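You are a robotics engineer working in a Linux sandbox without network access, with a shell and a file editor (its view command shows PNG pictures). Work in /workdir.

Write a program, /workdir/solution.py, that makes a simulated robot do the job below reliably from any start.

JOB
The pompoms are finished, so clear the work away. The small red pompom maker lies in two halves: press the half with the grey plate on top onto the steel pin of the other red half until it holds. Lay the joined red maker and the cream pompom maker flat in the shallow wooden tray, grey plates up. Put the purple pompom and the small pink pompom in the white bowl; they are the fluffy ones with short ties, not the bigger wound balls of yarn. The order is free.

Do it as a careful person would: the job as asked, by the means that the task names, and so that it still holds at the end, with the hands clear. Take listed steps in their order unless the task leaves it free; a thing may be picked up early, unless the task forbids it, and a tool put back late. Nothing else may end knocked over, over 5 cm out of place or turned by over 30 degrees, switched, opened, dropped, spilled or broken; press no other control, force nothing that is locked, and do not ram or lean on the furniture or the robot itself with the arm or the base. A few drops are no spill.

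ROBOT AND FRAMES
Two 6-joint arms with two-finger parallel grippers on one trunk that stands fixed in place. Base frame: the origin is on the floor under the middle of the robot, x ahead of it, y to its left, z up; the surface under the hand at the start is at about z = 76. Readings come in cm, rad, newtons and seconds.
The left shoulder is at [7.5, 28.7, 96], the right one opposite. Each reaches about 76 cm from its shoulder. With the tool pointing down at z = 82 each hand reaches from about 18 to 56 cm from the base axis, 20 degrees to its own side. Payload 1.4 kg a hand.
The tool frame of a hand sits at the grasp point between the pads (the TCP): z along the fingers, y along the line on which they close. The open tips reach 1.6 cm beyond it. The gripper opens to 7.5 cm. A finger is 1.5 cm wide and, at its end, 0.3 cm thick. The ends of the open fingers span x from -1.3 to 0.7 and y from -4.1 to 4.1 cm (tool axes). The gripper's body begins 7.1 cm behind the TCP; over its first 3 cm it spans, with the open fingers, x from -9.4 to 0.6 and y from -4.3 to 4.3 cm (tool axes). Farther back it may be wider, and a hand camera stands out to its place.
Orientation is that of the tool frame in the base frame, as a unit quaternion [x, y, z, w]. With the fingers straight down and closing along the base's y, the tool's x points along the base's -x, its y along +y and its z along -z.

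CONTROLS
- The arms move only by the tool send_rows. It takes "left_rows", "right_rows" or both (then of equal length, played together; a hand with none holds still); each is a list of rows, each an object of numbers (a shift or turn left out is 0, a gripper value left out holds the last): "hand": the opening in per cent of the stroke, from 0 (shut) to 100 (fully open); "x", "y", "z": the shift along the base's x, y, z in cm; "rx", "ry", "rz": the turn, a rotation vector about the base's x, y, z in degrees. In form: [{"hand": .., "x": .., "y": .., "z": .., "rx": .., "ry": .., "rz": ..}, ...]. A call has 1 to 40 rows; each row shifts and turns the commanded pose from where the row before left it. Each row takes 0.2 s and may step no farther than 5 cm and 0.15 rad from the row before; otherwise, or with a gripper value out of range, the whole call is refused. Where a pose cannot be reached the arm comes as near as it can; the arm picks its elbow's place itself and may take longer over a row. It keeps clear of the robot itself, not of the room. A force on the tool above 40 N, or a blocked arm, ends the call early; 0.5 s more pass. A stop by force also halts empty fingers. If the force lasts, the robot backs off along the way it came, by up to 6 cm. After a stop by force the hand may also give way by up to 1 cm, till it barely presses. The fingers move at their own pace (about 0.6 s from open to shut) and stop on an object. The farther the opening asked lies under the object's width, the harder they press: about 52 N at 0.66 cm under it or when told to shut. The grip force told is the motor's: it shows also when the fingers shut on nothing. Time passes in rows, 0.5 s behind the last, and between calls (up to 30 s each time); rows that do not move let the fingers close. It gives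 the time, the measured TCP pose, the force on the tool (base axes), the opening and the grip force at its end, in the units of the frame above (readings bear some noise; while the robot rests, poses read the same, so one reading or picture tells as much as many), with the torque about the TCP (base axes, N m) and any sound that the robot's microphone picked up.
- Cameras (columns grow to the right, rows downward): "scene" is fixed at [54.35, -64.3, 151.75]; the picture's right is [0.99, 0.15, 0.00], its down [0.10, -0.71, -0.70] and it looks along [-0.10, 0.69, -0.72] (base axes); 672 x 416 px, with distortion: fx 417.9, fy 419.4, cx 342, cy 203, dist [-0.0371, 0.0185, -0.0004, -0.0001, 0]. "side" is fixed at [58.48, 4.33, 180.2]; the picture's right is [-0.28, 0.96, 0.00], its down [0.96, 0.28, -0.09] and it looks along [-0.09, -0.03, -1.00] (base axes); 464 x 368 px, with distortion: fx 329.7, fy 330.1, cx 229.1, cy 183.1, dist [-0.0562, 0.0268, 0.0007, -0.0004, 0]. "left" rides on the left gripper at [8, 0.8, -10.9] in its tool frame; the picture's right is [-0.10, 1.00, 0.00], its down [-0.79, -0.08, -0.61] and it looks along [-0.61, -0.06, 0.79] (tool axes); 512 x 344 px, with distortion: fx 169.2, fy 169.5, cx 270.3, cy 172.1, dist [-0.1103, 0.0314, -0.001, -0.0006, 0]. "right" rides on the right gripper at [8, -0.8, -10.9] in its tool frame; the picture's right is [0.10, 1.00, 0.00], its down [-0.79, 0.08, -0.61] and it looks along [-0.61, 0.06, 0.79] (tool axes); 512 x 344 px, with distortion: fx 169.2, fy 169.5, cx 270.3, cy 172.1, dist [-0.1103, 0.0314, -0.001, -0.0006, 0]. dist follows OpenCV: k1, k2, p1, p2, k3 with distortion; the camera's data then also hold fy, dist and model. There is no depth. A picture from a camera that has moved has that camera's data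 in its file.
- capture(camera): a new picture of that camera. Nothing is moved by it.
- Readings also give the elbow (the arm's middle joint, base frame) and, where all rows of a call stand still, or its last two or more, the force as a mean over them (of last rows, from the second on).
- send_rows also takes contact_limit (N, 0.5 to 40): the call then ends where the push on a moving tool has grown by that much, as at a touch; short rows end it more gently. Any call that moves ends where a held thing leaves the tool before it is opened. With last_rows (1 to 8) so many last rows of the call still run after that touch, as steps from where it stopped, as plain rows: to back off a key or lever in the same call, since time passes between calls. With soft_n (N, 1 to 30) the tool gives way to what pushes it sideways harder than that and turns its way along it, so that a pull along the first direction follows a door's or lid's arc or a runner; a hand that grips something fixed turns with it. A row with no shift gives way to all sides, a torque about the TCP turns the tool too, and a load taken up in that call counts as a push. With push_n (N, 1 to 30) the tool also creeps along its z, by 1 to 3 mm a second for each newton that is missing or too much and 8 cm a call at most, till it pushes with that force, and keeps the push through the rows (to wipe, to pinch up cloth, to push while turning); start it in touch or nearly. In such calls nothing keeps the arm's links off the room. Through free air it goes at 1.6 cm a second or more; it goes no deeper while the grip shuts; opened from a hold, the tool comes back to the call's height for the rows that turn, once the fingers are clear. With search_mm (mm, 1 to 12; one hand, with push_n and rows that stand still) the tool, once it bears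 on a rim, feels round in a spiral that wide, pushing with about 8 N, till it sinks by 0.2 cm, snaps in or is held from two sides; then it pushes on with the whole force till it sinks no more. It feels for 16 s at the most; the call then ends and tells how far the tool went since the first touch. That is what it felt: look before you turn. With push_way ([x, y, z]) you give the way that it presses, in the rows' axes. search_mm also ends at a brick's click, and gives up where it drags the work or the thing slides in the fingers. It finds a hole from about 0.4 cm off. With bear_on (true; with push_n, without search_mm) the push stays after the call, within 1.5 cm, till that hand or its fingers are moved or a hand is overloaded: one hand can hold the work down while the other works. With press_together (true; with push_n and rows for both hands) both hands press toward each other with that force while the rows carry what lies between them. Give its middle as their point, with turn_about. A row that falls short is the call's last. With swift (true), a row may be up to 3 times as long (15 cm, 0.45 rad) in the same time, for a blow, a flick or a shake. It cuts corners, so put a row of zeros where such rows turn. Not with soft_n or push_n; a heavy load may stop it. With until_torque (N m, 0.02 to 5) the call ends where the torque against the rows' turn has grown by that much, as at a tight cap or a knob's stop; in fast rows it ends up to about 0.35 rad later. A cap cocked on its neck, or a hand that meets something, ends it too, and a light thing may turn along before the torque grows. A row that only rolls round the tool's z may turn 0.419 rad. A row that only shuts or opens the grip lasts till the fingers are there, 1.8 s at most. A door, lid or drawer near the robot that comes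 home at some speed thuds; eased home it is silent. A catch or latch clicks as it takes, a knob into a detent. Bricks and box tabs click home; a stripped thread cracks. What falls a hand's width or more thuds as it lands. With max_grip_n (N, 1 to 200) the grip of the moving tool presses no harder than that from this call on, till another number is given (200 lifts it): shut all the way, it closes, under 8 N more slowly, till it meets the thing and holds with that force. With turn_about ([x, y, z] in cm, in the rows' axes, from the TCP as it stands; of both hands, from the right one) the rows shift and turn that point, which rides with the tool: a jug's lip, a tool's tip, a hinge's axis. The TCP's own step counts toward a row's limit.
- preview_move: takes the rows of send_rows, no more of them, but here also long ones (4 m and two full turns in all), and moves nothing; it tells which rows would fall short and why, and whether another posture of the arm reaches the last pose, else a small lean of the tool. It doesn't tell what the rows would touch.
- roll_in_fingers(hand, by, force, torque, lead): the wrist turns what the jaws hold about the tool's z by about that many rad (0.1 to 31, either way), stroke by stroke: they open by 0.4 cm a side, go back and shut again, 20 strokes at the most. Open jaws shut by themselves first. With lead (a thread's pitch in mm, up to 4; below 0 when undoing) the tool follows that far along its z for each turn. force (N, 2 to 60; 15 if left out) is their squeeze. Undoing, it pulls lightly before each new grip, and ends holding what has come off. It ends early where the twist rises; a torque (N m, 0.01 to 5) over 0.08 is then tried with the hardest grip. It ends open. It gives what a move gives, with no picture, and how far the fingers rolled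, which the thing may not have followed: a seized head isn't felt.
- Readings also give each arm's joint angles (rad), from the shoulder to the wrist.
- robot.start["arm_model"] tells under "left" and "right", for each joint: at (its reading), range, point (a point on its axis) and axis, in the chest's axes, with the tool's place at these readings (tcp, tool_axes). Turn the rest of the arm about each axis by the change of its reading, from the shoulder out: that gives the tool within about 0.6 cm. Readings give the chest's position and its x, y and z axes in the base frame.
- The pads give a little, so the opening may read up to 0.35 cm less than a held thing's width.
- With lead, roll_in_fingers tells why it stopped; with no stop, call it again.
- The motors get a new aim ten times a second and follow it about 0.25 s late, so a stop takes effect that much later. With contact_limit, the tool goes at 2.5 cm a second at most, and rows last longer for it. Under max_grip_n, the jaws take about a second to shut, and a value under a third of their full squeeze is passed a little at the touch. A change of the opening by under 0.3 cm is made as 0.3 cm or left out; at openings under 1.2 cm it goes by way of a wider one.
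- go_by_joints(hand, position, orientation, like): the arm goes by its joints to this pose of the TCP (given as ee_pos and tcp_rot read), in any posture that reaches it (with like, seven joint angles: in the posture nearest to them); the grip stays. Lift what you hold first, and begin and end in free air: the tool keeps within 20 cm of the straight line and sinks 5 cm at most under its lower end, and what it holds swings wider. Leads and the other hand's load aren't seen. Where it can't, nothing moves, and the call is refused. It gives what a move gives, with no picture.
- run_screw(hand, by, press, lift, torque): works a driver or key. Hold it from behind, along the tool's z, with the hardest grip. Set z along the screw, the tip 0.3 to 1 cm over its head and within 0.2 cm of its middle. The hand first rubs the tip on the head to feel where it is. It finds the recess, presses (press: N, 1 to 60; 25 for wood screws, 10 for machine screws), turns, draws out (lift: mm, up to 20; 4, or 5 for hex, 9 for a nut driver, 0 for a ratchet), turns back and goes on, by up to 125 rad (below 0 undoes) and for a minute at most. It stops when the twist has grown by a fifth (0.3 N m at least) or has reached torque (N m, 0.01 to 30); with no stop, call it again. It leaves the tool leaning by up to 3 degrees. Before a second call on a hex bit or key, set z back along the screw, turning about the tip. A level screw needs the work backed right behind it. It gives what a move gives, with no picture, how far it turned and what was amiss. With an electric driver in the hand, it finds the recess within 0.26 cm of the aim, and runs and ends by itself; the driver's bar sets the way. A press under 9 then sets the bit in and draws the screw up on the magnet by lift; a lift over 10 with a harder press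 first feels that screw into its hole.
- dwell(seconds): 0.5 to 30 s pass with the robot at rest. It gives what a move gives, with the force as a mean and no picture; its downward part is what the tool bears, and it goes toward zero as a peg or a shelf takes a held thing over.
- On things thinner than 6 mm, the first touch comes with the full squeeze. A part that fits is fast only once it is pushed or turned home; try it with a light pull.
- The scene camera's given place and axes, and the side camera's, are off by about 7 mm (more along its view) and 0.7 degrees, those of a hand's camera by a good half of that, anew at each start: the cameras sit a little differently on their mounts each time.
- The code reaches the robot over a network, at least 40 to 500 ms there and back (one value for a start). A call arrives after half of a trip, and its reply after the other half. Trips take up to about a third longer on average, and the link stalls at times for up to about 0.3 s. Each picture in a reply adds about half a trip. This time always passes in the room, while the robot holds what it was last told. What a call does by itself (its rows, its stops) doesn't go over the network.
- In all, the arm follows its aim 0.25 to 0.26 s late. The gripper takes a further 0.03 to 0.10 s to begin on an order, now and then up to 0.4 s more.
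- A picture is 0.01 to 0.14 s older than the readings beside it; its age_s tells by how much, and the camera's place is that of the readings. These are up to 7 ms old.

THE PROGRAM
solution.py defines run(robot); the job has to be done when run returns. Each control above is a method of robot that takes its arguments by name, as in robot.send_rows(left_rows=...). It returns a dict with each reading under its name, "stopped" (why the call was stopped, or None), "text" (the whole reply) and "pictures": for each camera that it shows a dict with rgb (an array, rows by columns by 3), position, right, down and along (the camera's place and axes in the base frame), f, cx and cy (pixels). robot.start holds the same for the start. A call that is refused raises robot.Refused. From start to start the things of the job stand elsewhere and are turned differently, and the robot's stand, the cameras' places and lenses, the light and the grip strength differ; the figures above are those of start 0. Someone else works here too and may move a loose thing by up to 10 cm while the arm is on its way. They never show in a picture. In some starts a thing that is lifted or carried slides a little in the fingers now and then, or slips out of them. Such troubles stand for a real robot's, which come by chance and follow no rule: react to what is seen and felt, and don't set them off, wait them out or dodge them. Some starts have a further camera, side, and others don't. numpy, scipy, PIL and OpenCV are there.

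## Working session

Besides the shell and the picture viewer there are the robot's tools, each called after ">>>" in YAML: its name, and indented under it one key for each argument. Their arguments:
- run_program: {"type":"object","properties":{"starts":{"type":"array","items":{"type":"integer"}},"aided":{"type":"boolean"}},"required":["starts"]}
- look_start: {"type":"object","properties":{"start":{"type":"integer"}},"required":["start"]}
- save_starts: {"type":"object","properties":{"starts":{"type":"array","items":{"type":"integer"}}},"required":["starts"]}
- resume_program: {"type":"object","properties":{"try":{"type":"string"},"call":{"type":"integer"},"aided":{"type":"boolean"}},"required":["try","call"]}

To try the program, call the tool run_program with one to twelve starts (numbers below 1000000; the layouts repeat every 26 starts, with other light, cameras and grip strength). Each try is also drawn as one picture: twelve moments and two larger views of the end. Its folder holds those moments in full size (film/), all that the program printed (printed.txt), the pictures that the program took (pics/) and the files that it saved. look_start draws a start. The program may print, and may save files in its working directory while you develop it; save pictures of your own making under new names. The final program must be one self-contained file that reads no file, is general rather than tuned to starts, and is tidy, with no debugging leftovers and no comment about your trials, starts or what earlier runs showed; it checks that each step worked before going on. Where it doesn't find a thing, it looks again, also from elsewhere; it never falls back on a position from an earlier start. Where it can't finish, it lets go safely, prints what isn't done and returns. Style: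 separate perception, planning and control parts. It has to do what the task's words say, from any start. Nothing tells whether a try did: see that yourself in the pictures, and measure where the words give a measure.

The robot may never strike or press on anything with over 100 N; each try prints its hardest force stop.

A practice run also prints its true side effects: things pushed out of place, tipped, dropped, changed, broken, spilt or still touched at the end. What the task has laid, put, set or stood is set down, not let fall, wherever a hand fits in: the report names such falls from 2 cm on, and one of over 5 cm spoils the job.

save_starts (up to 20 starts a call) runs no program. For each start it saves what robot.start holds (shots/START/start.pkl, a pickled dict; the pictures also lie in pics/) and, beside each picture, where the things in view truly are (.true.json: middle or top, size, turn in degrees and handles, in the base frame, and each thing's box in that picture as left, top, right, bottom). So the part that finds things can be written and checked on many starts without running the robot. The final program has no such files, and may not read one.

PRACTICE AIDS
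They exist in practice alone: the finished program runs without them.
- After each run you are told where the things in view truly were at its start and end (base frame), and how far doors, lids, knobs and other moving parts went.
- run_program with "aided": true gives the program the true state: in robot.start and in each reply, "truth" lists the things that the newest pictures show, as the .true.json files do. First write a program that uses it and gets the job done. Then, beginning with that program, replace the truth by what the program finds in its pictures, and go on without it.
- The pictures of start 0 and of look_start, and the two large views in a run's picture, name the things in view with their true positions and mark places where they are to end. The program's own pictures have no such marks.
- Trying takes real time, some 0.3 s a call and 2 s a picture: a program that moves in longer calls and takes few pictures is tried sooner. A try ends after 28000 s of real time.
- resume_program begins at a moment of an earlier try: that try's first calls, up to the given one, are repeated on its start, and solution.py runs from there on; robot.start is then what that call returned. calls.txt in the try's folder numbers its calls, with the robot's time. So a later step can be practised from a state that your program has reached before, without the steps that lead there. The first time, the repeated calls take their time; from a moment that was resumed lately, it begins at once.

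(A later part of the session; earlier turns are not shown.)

View /workdir/v/s.png

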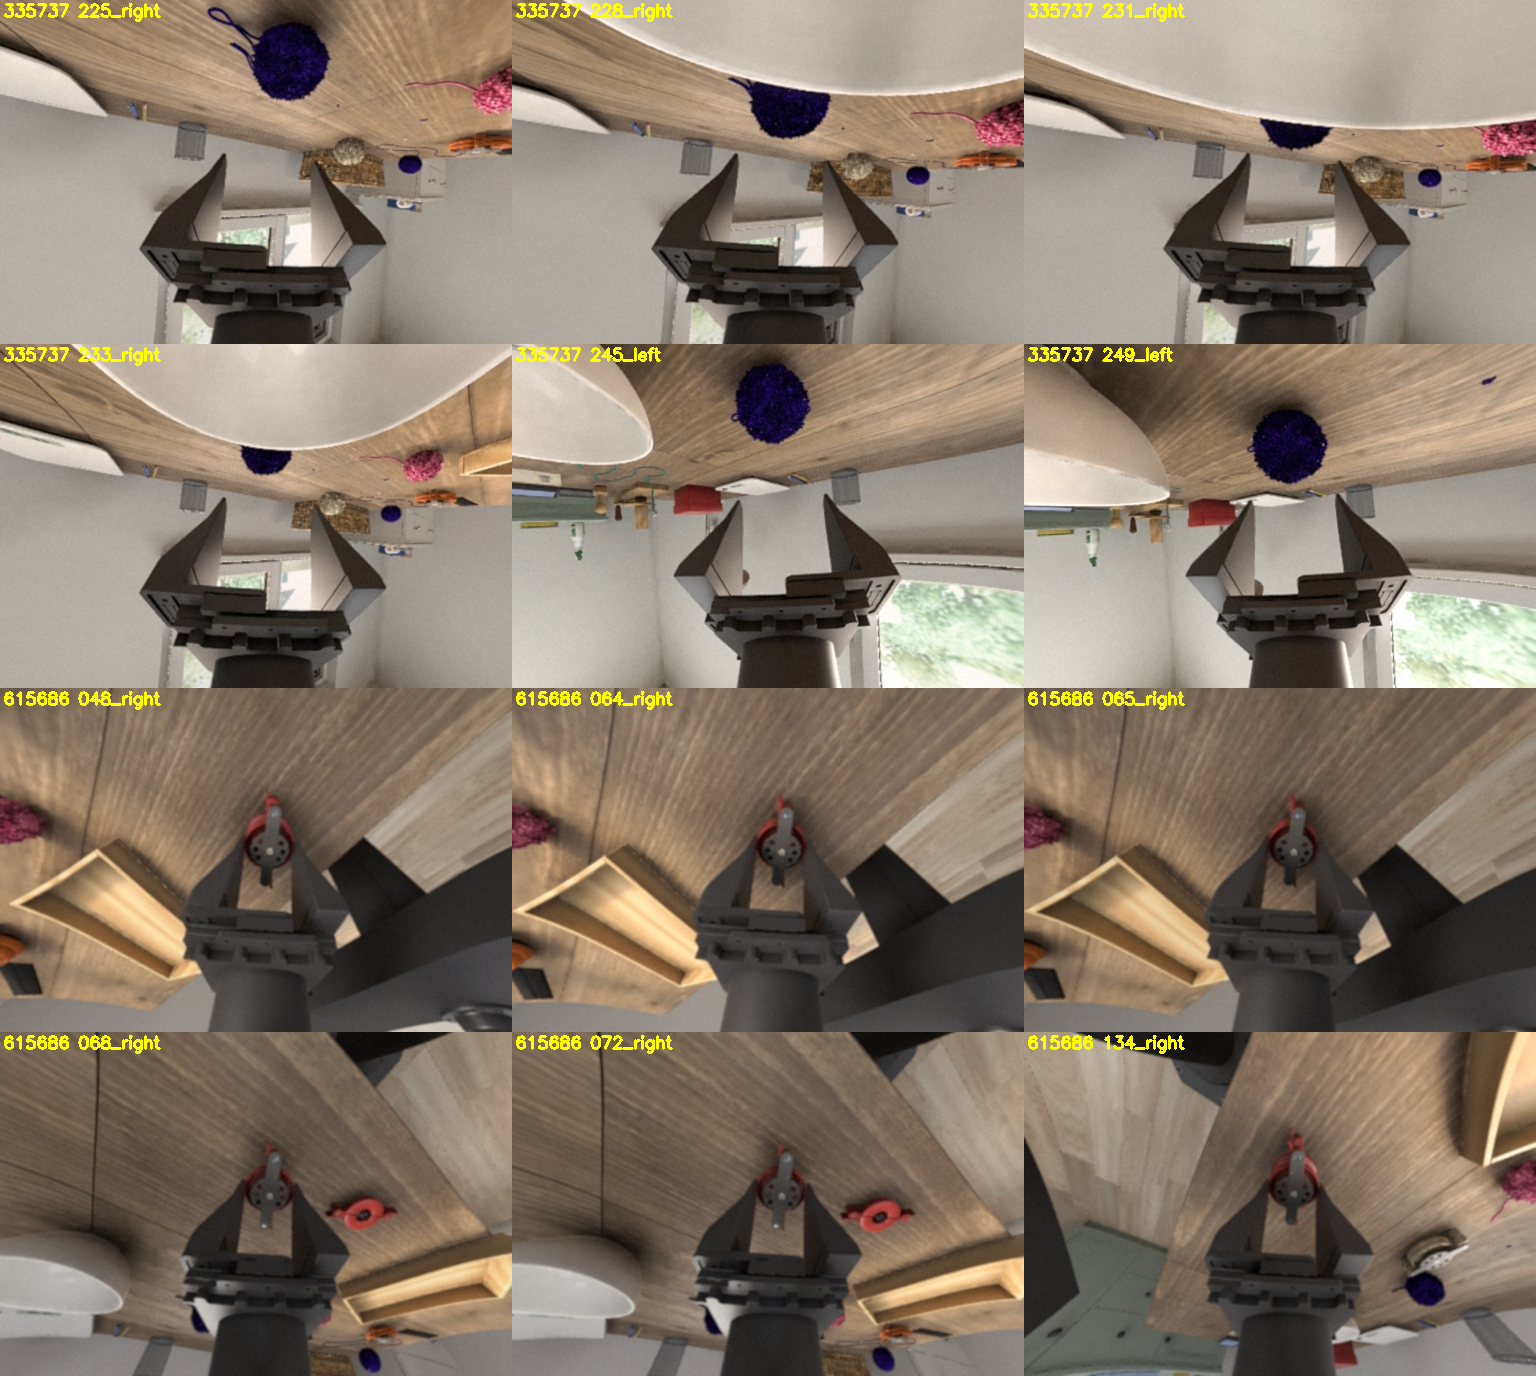

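View /workdir/v/t.png

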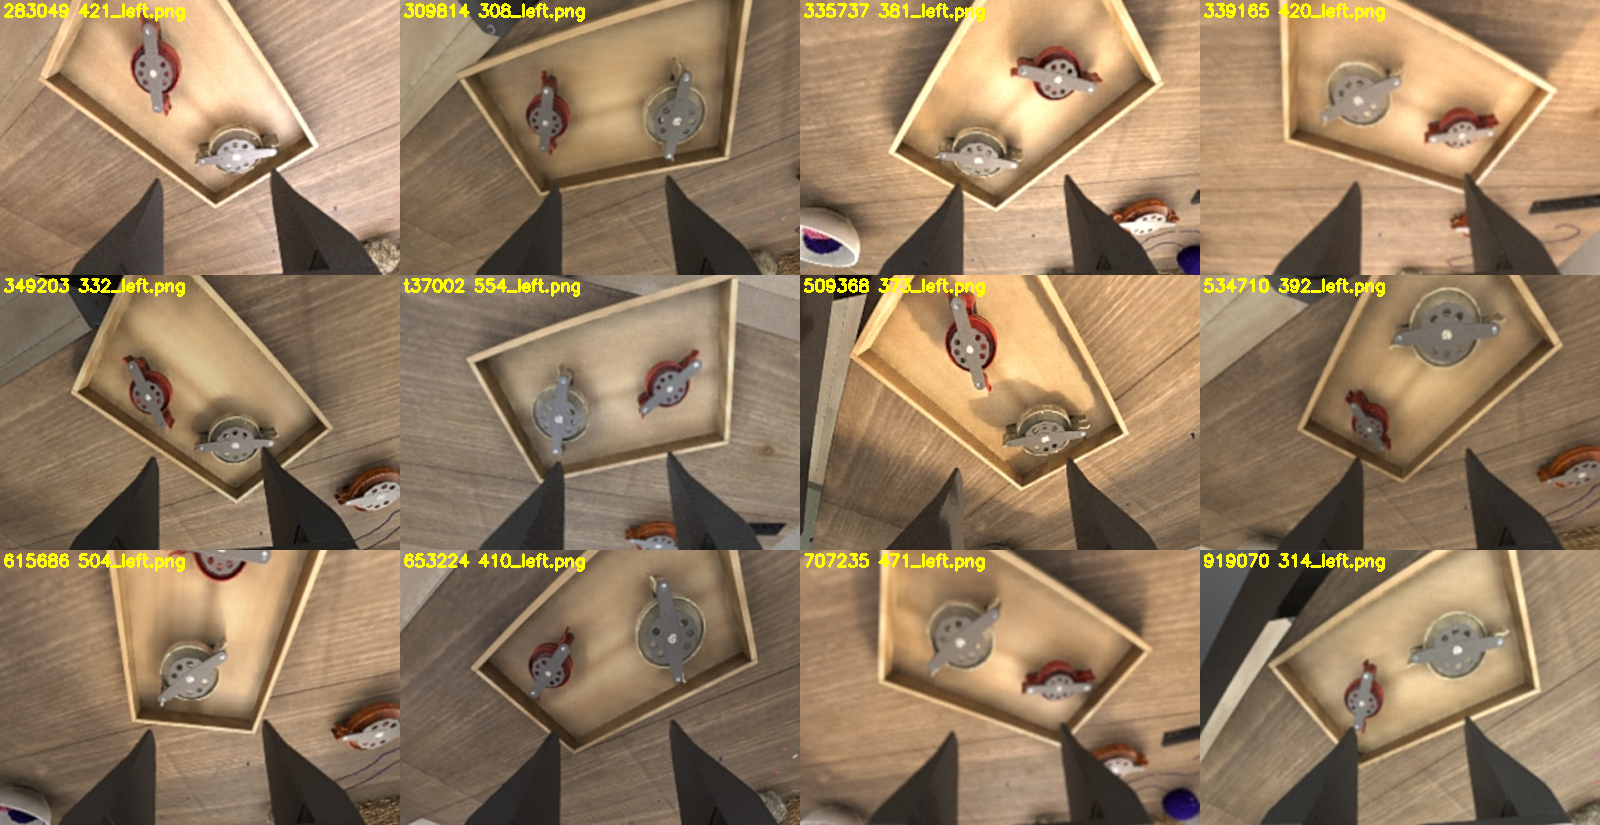

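```bash
cd /workdir && sed -n 1085,1186p solution.py; sed -n 1253,1442p solution.py
```

```text
def gap(kind, pose, points):
    """How far the points are from a thing, which counts as solid down to the table; below zero inside it."""
    local = (points - pose.pos) @ pose.rot
    flat, above = local[..., :2], local[..., 2] - kind.height
    if kind.form == "pompom":
        return np.hypot(length(flat), np.maximum(local[..., 2] - kind.grip_height, 0)) - 0.8 * kind.radius
    if kind is TRAY:
        aside = np.maximum((np.abs(flat) - TRAY_OUTER).max(axis=-1), (TRAY_INNER - np.abs(flat)).min(axis=-1))
    elif kind is BOWL:
        inside = np.interp(local[..., 2], BOWL_INSIDE[:, 1], BOWL_INSIDE[:, 0])
        aside = np.maximum(length(flat) - kind.radius, 0.85 * (inside - length(flat)))
    else:
        bar = length(np.maximum(np.abs(flat) - [kind.half_length - 0.8, 0], 0)) - 0.8
        aside = np.minimum(length(flat) - kind.radius, bar)
    return np.where((aside > 0) & (above > 0), np.hypot(aside, above), np.maximum(aside, above))


def clearance(rots, places, points, obstacles):
    """For each pose, the least gap between its points and the obstacles or the robot's own trunk."""
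    spread = points @ rots.transpose(0, 2, 1) + places[:, None]
    trunk = np.maximum(spread[..., 0] - TRUNK_FRONT, spread[..., 2] - TRUNK_TOP)
    return np.min([trunk] + [gap(kind, pose, spread) for kind, pose in obstacles.items()], axis=(0, 2))


def height_over_table(rots, places, points):
    return (rots[:, 2] @ points.T).min(axis=1) + places[:, 2] - TABLE_Z


def hand_points(opening):
    """Points on the hand, and in the space that its fingers' ends sweep as they shut."""
    depths, least, thickness = np.array(FINGER_SECTIONS[::-1]).T
    fingers = [[x, side * (opening / 2 + np.interp(z, depths, thickness)), z]
               for z in np.linspace(depths[0], depths[-1], 8) for side in (1, -1)
               for x in np.linspace(np.interp(z, depths, least), FINGER_EDGE, 3)]
    swept = [[x, y, z] for z, far_edge, _ in FINGER_SECTIONS[:4] for x in (far_edge, FINGER_EDGE)
             for y in np.linspace(-0.4, 0.4, 7) * opening]
    palm = [[x, y, -5.5] for x in (-9.4, -4.3, FINGER_EDGE) for y in (-2.0, 2.0)]
    return np.vstack([fingers, swept, palm, camera_points()])


def camera_points():
    box = np.array(list(itertools.product((-1.2, 1.2), (-2.0, 0.0, 2.0), (-1.2, 1.2)))) + CAMERA_BOX
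    return np.vstack([box, CAMERA_BOX * [0.5, 1, 1]])


def body_points(kind):
    if kind.form == "pompom":
        return lathe([(0.5 * kind.radius, 0.0), (kind.radius, kind.grip_height)], count=8)
    ends = [(side * kind.half_length * share, y) for side in (1, -1) for share in (0.75, 1.0) for y in (-0.7, 0.7)]
    return np.vstack([circle(kind.radius, 0.0, count=12), prism(ends, 0.0)])


def loose_opening(kind):
    """An opening that is just clear of the thing."""
    return min(FULL_OPENING, 2 * kind.radius + (0.3 if kind.form == "pompom" else 1.2))


def shortage(value, wanted):
    return np.maximum(wanted - value, 0) ** 2


def posture_costs(reach, tools, opening, obstacles, lean_weight=3.0, tight=0.8):
    """What speaks against each of these tool poses: little reach to spare, a strong lean, things close by."""
    rots, places = stack(tools)
    slack = np.minimum(reach.slack(rots, places), reach.slack(rots, places + HOVER * UP) + 0.8)
    room = height_over_table(rots, places, camera_points()) - 0.3
    usable = (slack > 0.6) & (room > 0.3)
    room[usable] = np.minimum(room[usable], clearance(rots[usable], places[usable], hand_points(opening), obstacles))
    lean = np.arccos(np.clip(-rots[:, 2, 2], -1, 1))
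    costs = (lean_weight * lean ** 2 + shortage(slack, 3.5) / 2 + 6 * shortage(slack, 2.0)
             + 2 * shortage(room, tight + 1.0) + 6 * shortage(room, tight) + 30 * (room < 0.1))
    return np.where(usable & (room > -0.5), costs, np.inf)


def pressing_costs(reach, tools, opening, obstacles):
    """A straight push and a steady hand need upright fingers and an arm that is not stretched far."""
    stretch = shortage(42.0, reach.distance(stack(tools)[1]))
    return posture_costs(reach, tools, opening, obstacles, lean_weight=80.0) + 0.4 * stretch


def make_hold(kind, azimuth, lean, shortfall=0.0):
    rot = tool_rotation(azimuth, lean)
    tip_z, tip_x, _ = FINGER_SECTIONS[0]
    depth = kind.grip_depth - shortfall
    place = kind.middle + 0.4 * shortfall * UP - rot @ [-0.44 * depth, 0, tip_z - depth]
    lowest = min((place + rot @ [x, 0, tip_z])[2] for x in (tip_x, FINGER_EDGE))
    return Pose(rot, place + max(0.15 - lowest, 0) * UP)


def possible_holds(kind):
    """Pairs of a hold and its cost. A maker is taken by its ring, clear of its hinges; a far pompom by the tips."""
    if kind.form == "pompom":
        return [(make_hold(kind, azimuth, lean, shortfall), 2.5 * shortfall ** 2)
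                for azimuth in AZIMUTHS for lean in LEANS for shortfall in np.arange(0.0, kind.radius / 2, 0.5)]
    return [(make_hold(kind, end + askew, lean), 6 * askew ** 2)
            for end in (0, np.pi) for askew in np.radians(np.arange(-40, 41, 10)) for lean in LEANS
            if abs(askew) < 0.45 + 0.5 * lean]


@dataclass

@dataclass
class Placement:
    cost: float
    berth: Pose = None
    tool: Pose = None


def plan_placement(reach, world, kind, hold, berths, near=None):
    """The best berth and tool pose for a thing held so. A maker keeps its lean; a pompom may be turned any way."""
    if not berths.poses:
        return Placement(np.inf)
    if kind.form == "pompom":
        middle = hold.inverse()(kind.middle)
        rots = [tool_rotation(azimuth, lean) for azimuth in AZIMUTHS for lean in LEANS]
        tools = [Pose(rot, berth(kind.middle) - rot @ middle) for berth in berths.poses for rot in rots]
    else:
        tools = [berth @ hold for berth in berths.poses]
    each = len(tools) // len(berths.poses)
    if berths.host is PIN_HALF:
        costs = pressing_costs(reach, tools, loose_opening(kind), without(world, kind, PIN_HALF))
    else:
        costs = posture_costs(reach, tools, loose_opening(kind), without(world, kind))
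    costs += np.repeat(berths.costs, each) + change_costs(tools, near)
    best = costs.argmin()
    if costs[best] == np.inf:
        return Placement(np.inf)
    return Placement(costs[best], berths.poses[best // each], tools[best])


def differences(tools, other):
    """By what angle each tool pose is turned from the other one, and how far it is shifted."""
    rots, places = stack(tools)
    return np.arccos(np.clip(((rots * other.rot).sum(axis=(1, 2)) - 1) / 2, -1, 1)), length((places - other.pos)[:, :2])


def change_costs(tools, near, shunned=()):
    """A slight preference for staying near the tool's present pose, and a strong one against grasps that failed."""
    costs = np.zeros(len(tools))
    if near is not None:
        turn, shift = differences(tools, near)
        costs += 1.5 * turn + 0.1 * shift
    for grasp in shunned:
        turn, shift = differences(tools, grasp)
        costs += 4.0 * np.exp(-(turn / 0.25) ** 2) * (shift < 3.0)
    return costs


def sight_costs(tools, point, obstacles):
    """What speaks against these tool poses if something is in the way of the camera's last look at the point."""
    rots, places = stack(tools)
    eyes = (places + rots @ CAMERA_BOX + 4.0 * UP)[:, None]
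    lines = eyes + np.linspace(0.1, 0.8, 10)[:, None] * (point - eyes)
    return 3.0 * sum(gap(kind, pose, lines).min(axis=1) < 0 for kind, pose in obstacles.items())


@dataclass
class Transfer:
    """Which arm takes a thing by which hold, and the berth that it can then put it in."""
    cost: float
    side: str = None
    hold: Pose = None
    berth: Pose = None


def plan_transfer(reaches, world, kind, berths, near, shunned):
    """The best hold with which one arm can both take the thing and put it in one of the berths."""
    holds, hold_costs = zip(*possible_holds(kind))
    tools = [world[kind] @ hold for hold in holds]
    obstacles = without(world, kind)
    hold_costs += change_costs(tools, near, shunned) + sight_costs(tools, world[kind](kind.middle), obstacles)
    best = Transfer(np.inf)
    for side, reach in reaches.items():
        costs = posture_costs(reach, tools, FULL_OPENING, obstacles, tight=1.3) + hold_costs
        for index in np.argsort(costs)[:1 if kind.form == "pompom" else None]:
            if costs[index] >= best.cost:
                break
            placement = plan_placement(reach, world, kind, holds[index], berths)
            if costs[index] + placement.cost < best.cost:
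                best = Transfer(costs[index] + placement.cost, side, holds[index], placement.berth)
    return best


@dataclass
class Errand:
    """A thing to move: to its goal, or, given a taker, to a place on the table that suits the taker's arm."""
    kind: Kind
    taker: Reach = None
    bareness: object = None

    def berths(self, world):
        if self.taker:
            return table_berths(world, self.kind, self.taker, self.bareness)
        if self.kind is PLATE_HALF:
            return pin_berths(world)
        return (tray_berths if HOMES[self.kind] is TRAY else bowl_berths)(world, self.kind)

    def plan(self, reaches, world, shunned=(), near=None):
        others = without(world, PIN_HALF) if self.kind is PLATE_HALF and is_stacked(world) else world
        return plan_transfer(reaches, others, self.kind, self.berths(world), near, shunned)


class Press:
    """The errand to press on the red maker's plate with the fingertips."""
    kind = RED_MAKER

    def plan(self, reaches, world, shunned=(), near=None):
        rots = [tool_rotation(azimuth, lean) for azimuth in AZIMUTHS for lean in LEANS]
        holds = [Pose(rot, self.kind.height * UP - FINGER_SECTIONS[0][0] * rot[:, 2]) for rot in rots]
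        tools = [world[self.kind] @ hold for hold in holds]
        best = Transfer(np.inf)
        for side, reach in reaches.items():
            costs = pressing_costs(reach, tools, FULL_OPENING, without(world, self.kind))
            costs += change_costs(tools, near, shunned)
            if costs.min() < best.cost:
                best = Transfer(costs.min(), side, holds[costs.argmin()])
        return best


def choose_errand(reaches, world, kind, bareness, shunned):
    """Take the thing straight to its goal, or first bring it or the pin half nearer; None if neither can be done."""
    direct = Errand(kind)
    best, least = direct, direct.plan(reaches, world, shunned).cost
    for moved, taker in itertools.product([kind, PIN_HALF] if kind is PLATE_HALF else [kind], reaches.values()):
        if least < DETOUR_COST:
            break
        detour = Errand(moved, taker, bareness)
        first = detour.plan(reaches, world, shunned)
        if DETOUR_COST + first.cost < least:
            cost = DETOUR_COST + first.cost + min(direct.plan(reaches, {**world, moved: first.berth}).cost, 100.0)
            if cost < least:
                best, least = detour, cost
    return best if np.isfinite(least) else None


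def choose_onward(reaches, side, world, kind, hold, bareness):
    """For a thing already held: straight to its home, or to the table in reach of the arm nearest to that."""
    direct = Errand(kind)
    if plan_placement(reaches[side], world, kind, hold, direct.berths(world)).cost < 2 * DETOUR_COST:
        return direct
    return Errand(kind, min(reaches.values(), key=lambda reach: reach.distance(world[HOMES[kind]].pos)), bareness)


def plan_look(reaches, world, point):
    """The arm and the pose, well above all things, from which a hand's camera shows this point best."""
    options = []
    for side, reach in reaches.items():
        bearing, distance = heading(point - reach.base), reach.distance(point)
        radii = np.repeat(np.minimum(max(distance, 28.0), [90.0, 66.0, 60.0, 54.0, 48.0, 40.0]), len(LEANS))
        tools = [reach.pose(radius, bearing, TABLE_Z + 15, lean) for radius, lean in zip(radii, itertools.cycle(LEANS))]
        costs = posture_costs(reach, tools, FULL_OPENING, world) + 0.15 * (distance - radii) + 0.01 * distance
        options.append((costs.min(), side, tools[costs.argmin()]))
    return min(options, key=lambda option: option[0])[1:]


def swing_path(reach, start, goal):
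    """Poses from start to goal that swing about the arm's base and never turn the wrist through its stop."""
    polar, leans = [], []
    for pose in (start, goal):
        bearing = heading(pose.pos - reach.base)
        azimuth = bearing + wrap(heading(pose.rot[:, 1]) - np.pi / 2 - bearing)
        polar.append(np.array([reach.distance(pose.pos), bearing, pose.pos[2], azimuth]))
        leans.append(rotation(-azimuth * UP) @ pose.rot)
    change, tip = polar[1] - polar[0], rotation_vector(leans[1] @ leans[0].T)
    count = 2 + int(max(length(goal.pos - start.pos) / 2.0, abs(change[3]) / 0.09, length(tip) / 0.09))
    path = []
    for share in np.linspace(0, 1, count):
        radius, bearing, z, azimuth = polar[0] + share * change
        path.append(Pose(rotation(azimuth * UP) @ rotation(share * tip) @ leans[0],
                         reach.base + radius * along(bearing) + z * UP))
    return path


def plan_route(reach, start, goal, points, obstacles, margin):
    """The swing from start to goal, raised no more than it takes to keep the points clear of table and things."""
    path = swing_path(reach, start, goal)
    rots, places = stack(path)
    lifts = np.maximum(margin - height_over_table(rots, places, points), 0)
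    for _ in range(30):
        lifts += 0.5 * (clearance(rots, places + lifts[:, None] * UP, points, obstacles) < margin)
    steps_apart = np.abs(np.subtract.outer(np.arange(len(path)), np.arange(len(path))))
    lifts = (lifts - np.maximum(steps_apart - 2, 0)).max(axis=1)
    route = [pose.shifted((lift + reach.sag(pose.pos)) * UP) for pose, lift in zip(path + [goal], [*lifts, 0.0])]
    return route[:1] + route


# ========================================================================================================= control

EMPTY_OPENING = 0.3
```

```bash
cd /workdir && cmp solution.py runs/033_start283049/solution.py && echo "same as tested" && sed -n 1,20p solution.py && grep -nE "truth|pickle|imread|imwrite|[^.a-z_]open\(|\.json|TODO|debug|trial" solution.py; grep -n "print(" solution.py
```

```text
same as tested
"""Clear the pompom work away: join the red maker, lay both makers in the tray, put both pompoms in the bowl.

The parts are geometry, shapes, perception, planning, control and the job itself. Lengths are in cm, angles in rad.
"""
import itertools
from collections import Counter, defaultdict
from contextlib import suppress
from dataclasses import dataclass
from functools import partial

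import cv2
import numpy as np
from scipy.spatial.transform import Rotation

TABLE_Z = 76.0
UP = np.array([0.0, 0.0, 1.0])
SIDES = ("right", "left")


# ======================================================================================================== geometry
1633:    def open(self, width=FULL_OPENING):
1960:            print(f"Looking again: {setback}.")
1987:                print("Not done: the red halves are not joined and not in the tray.")
1989:                print(f"Not done: the {kind.name} is not in the {HOMES[kind].name}.")
1991:            print("Done: both makers lie in the tray and both pompoms in the bowl.")
```

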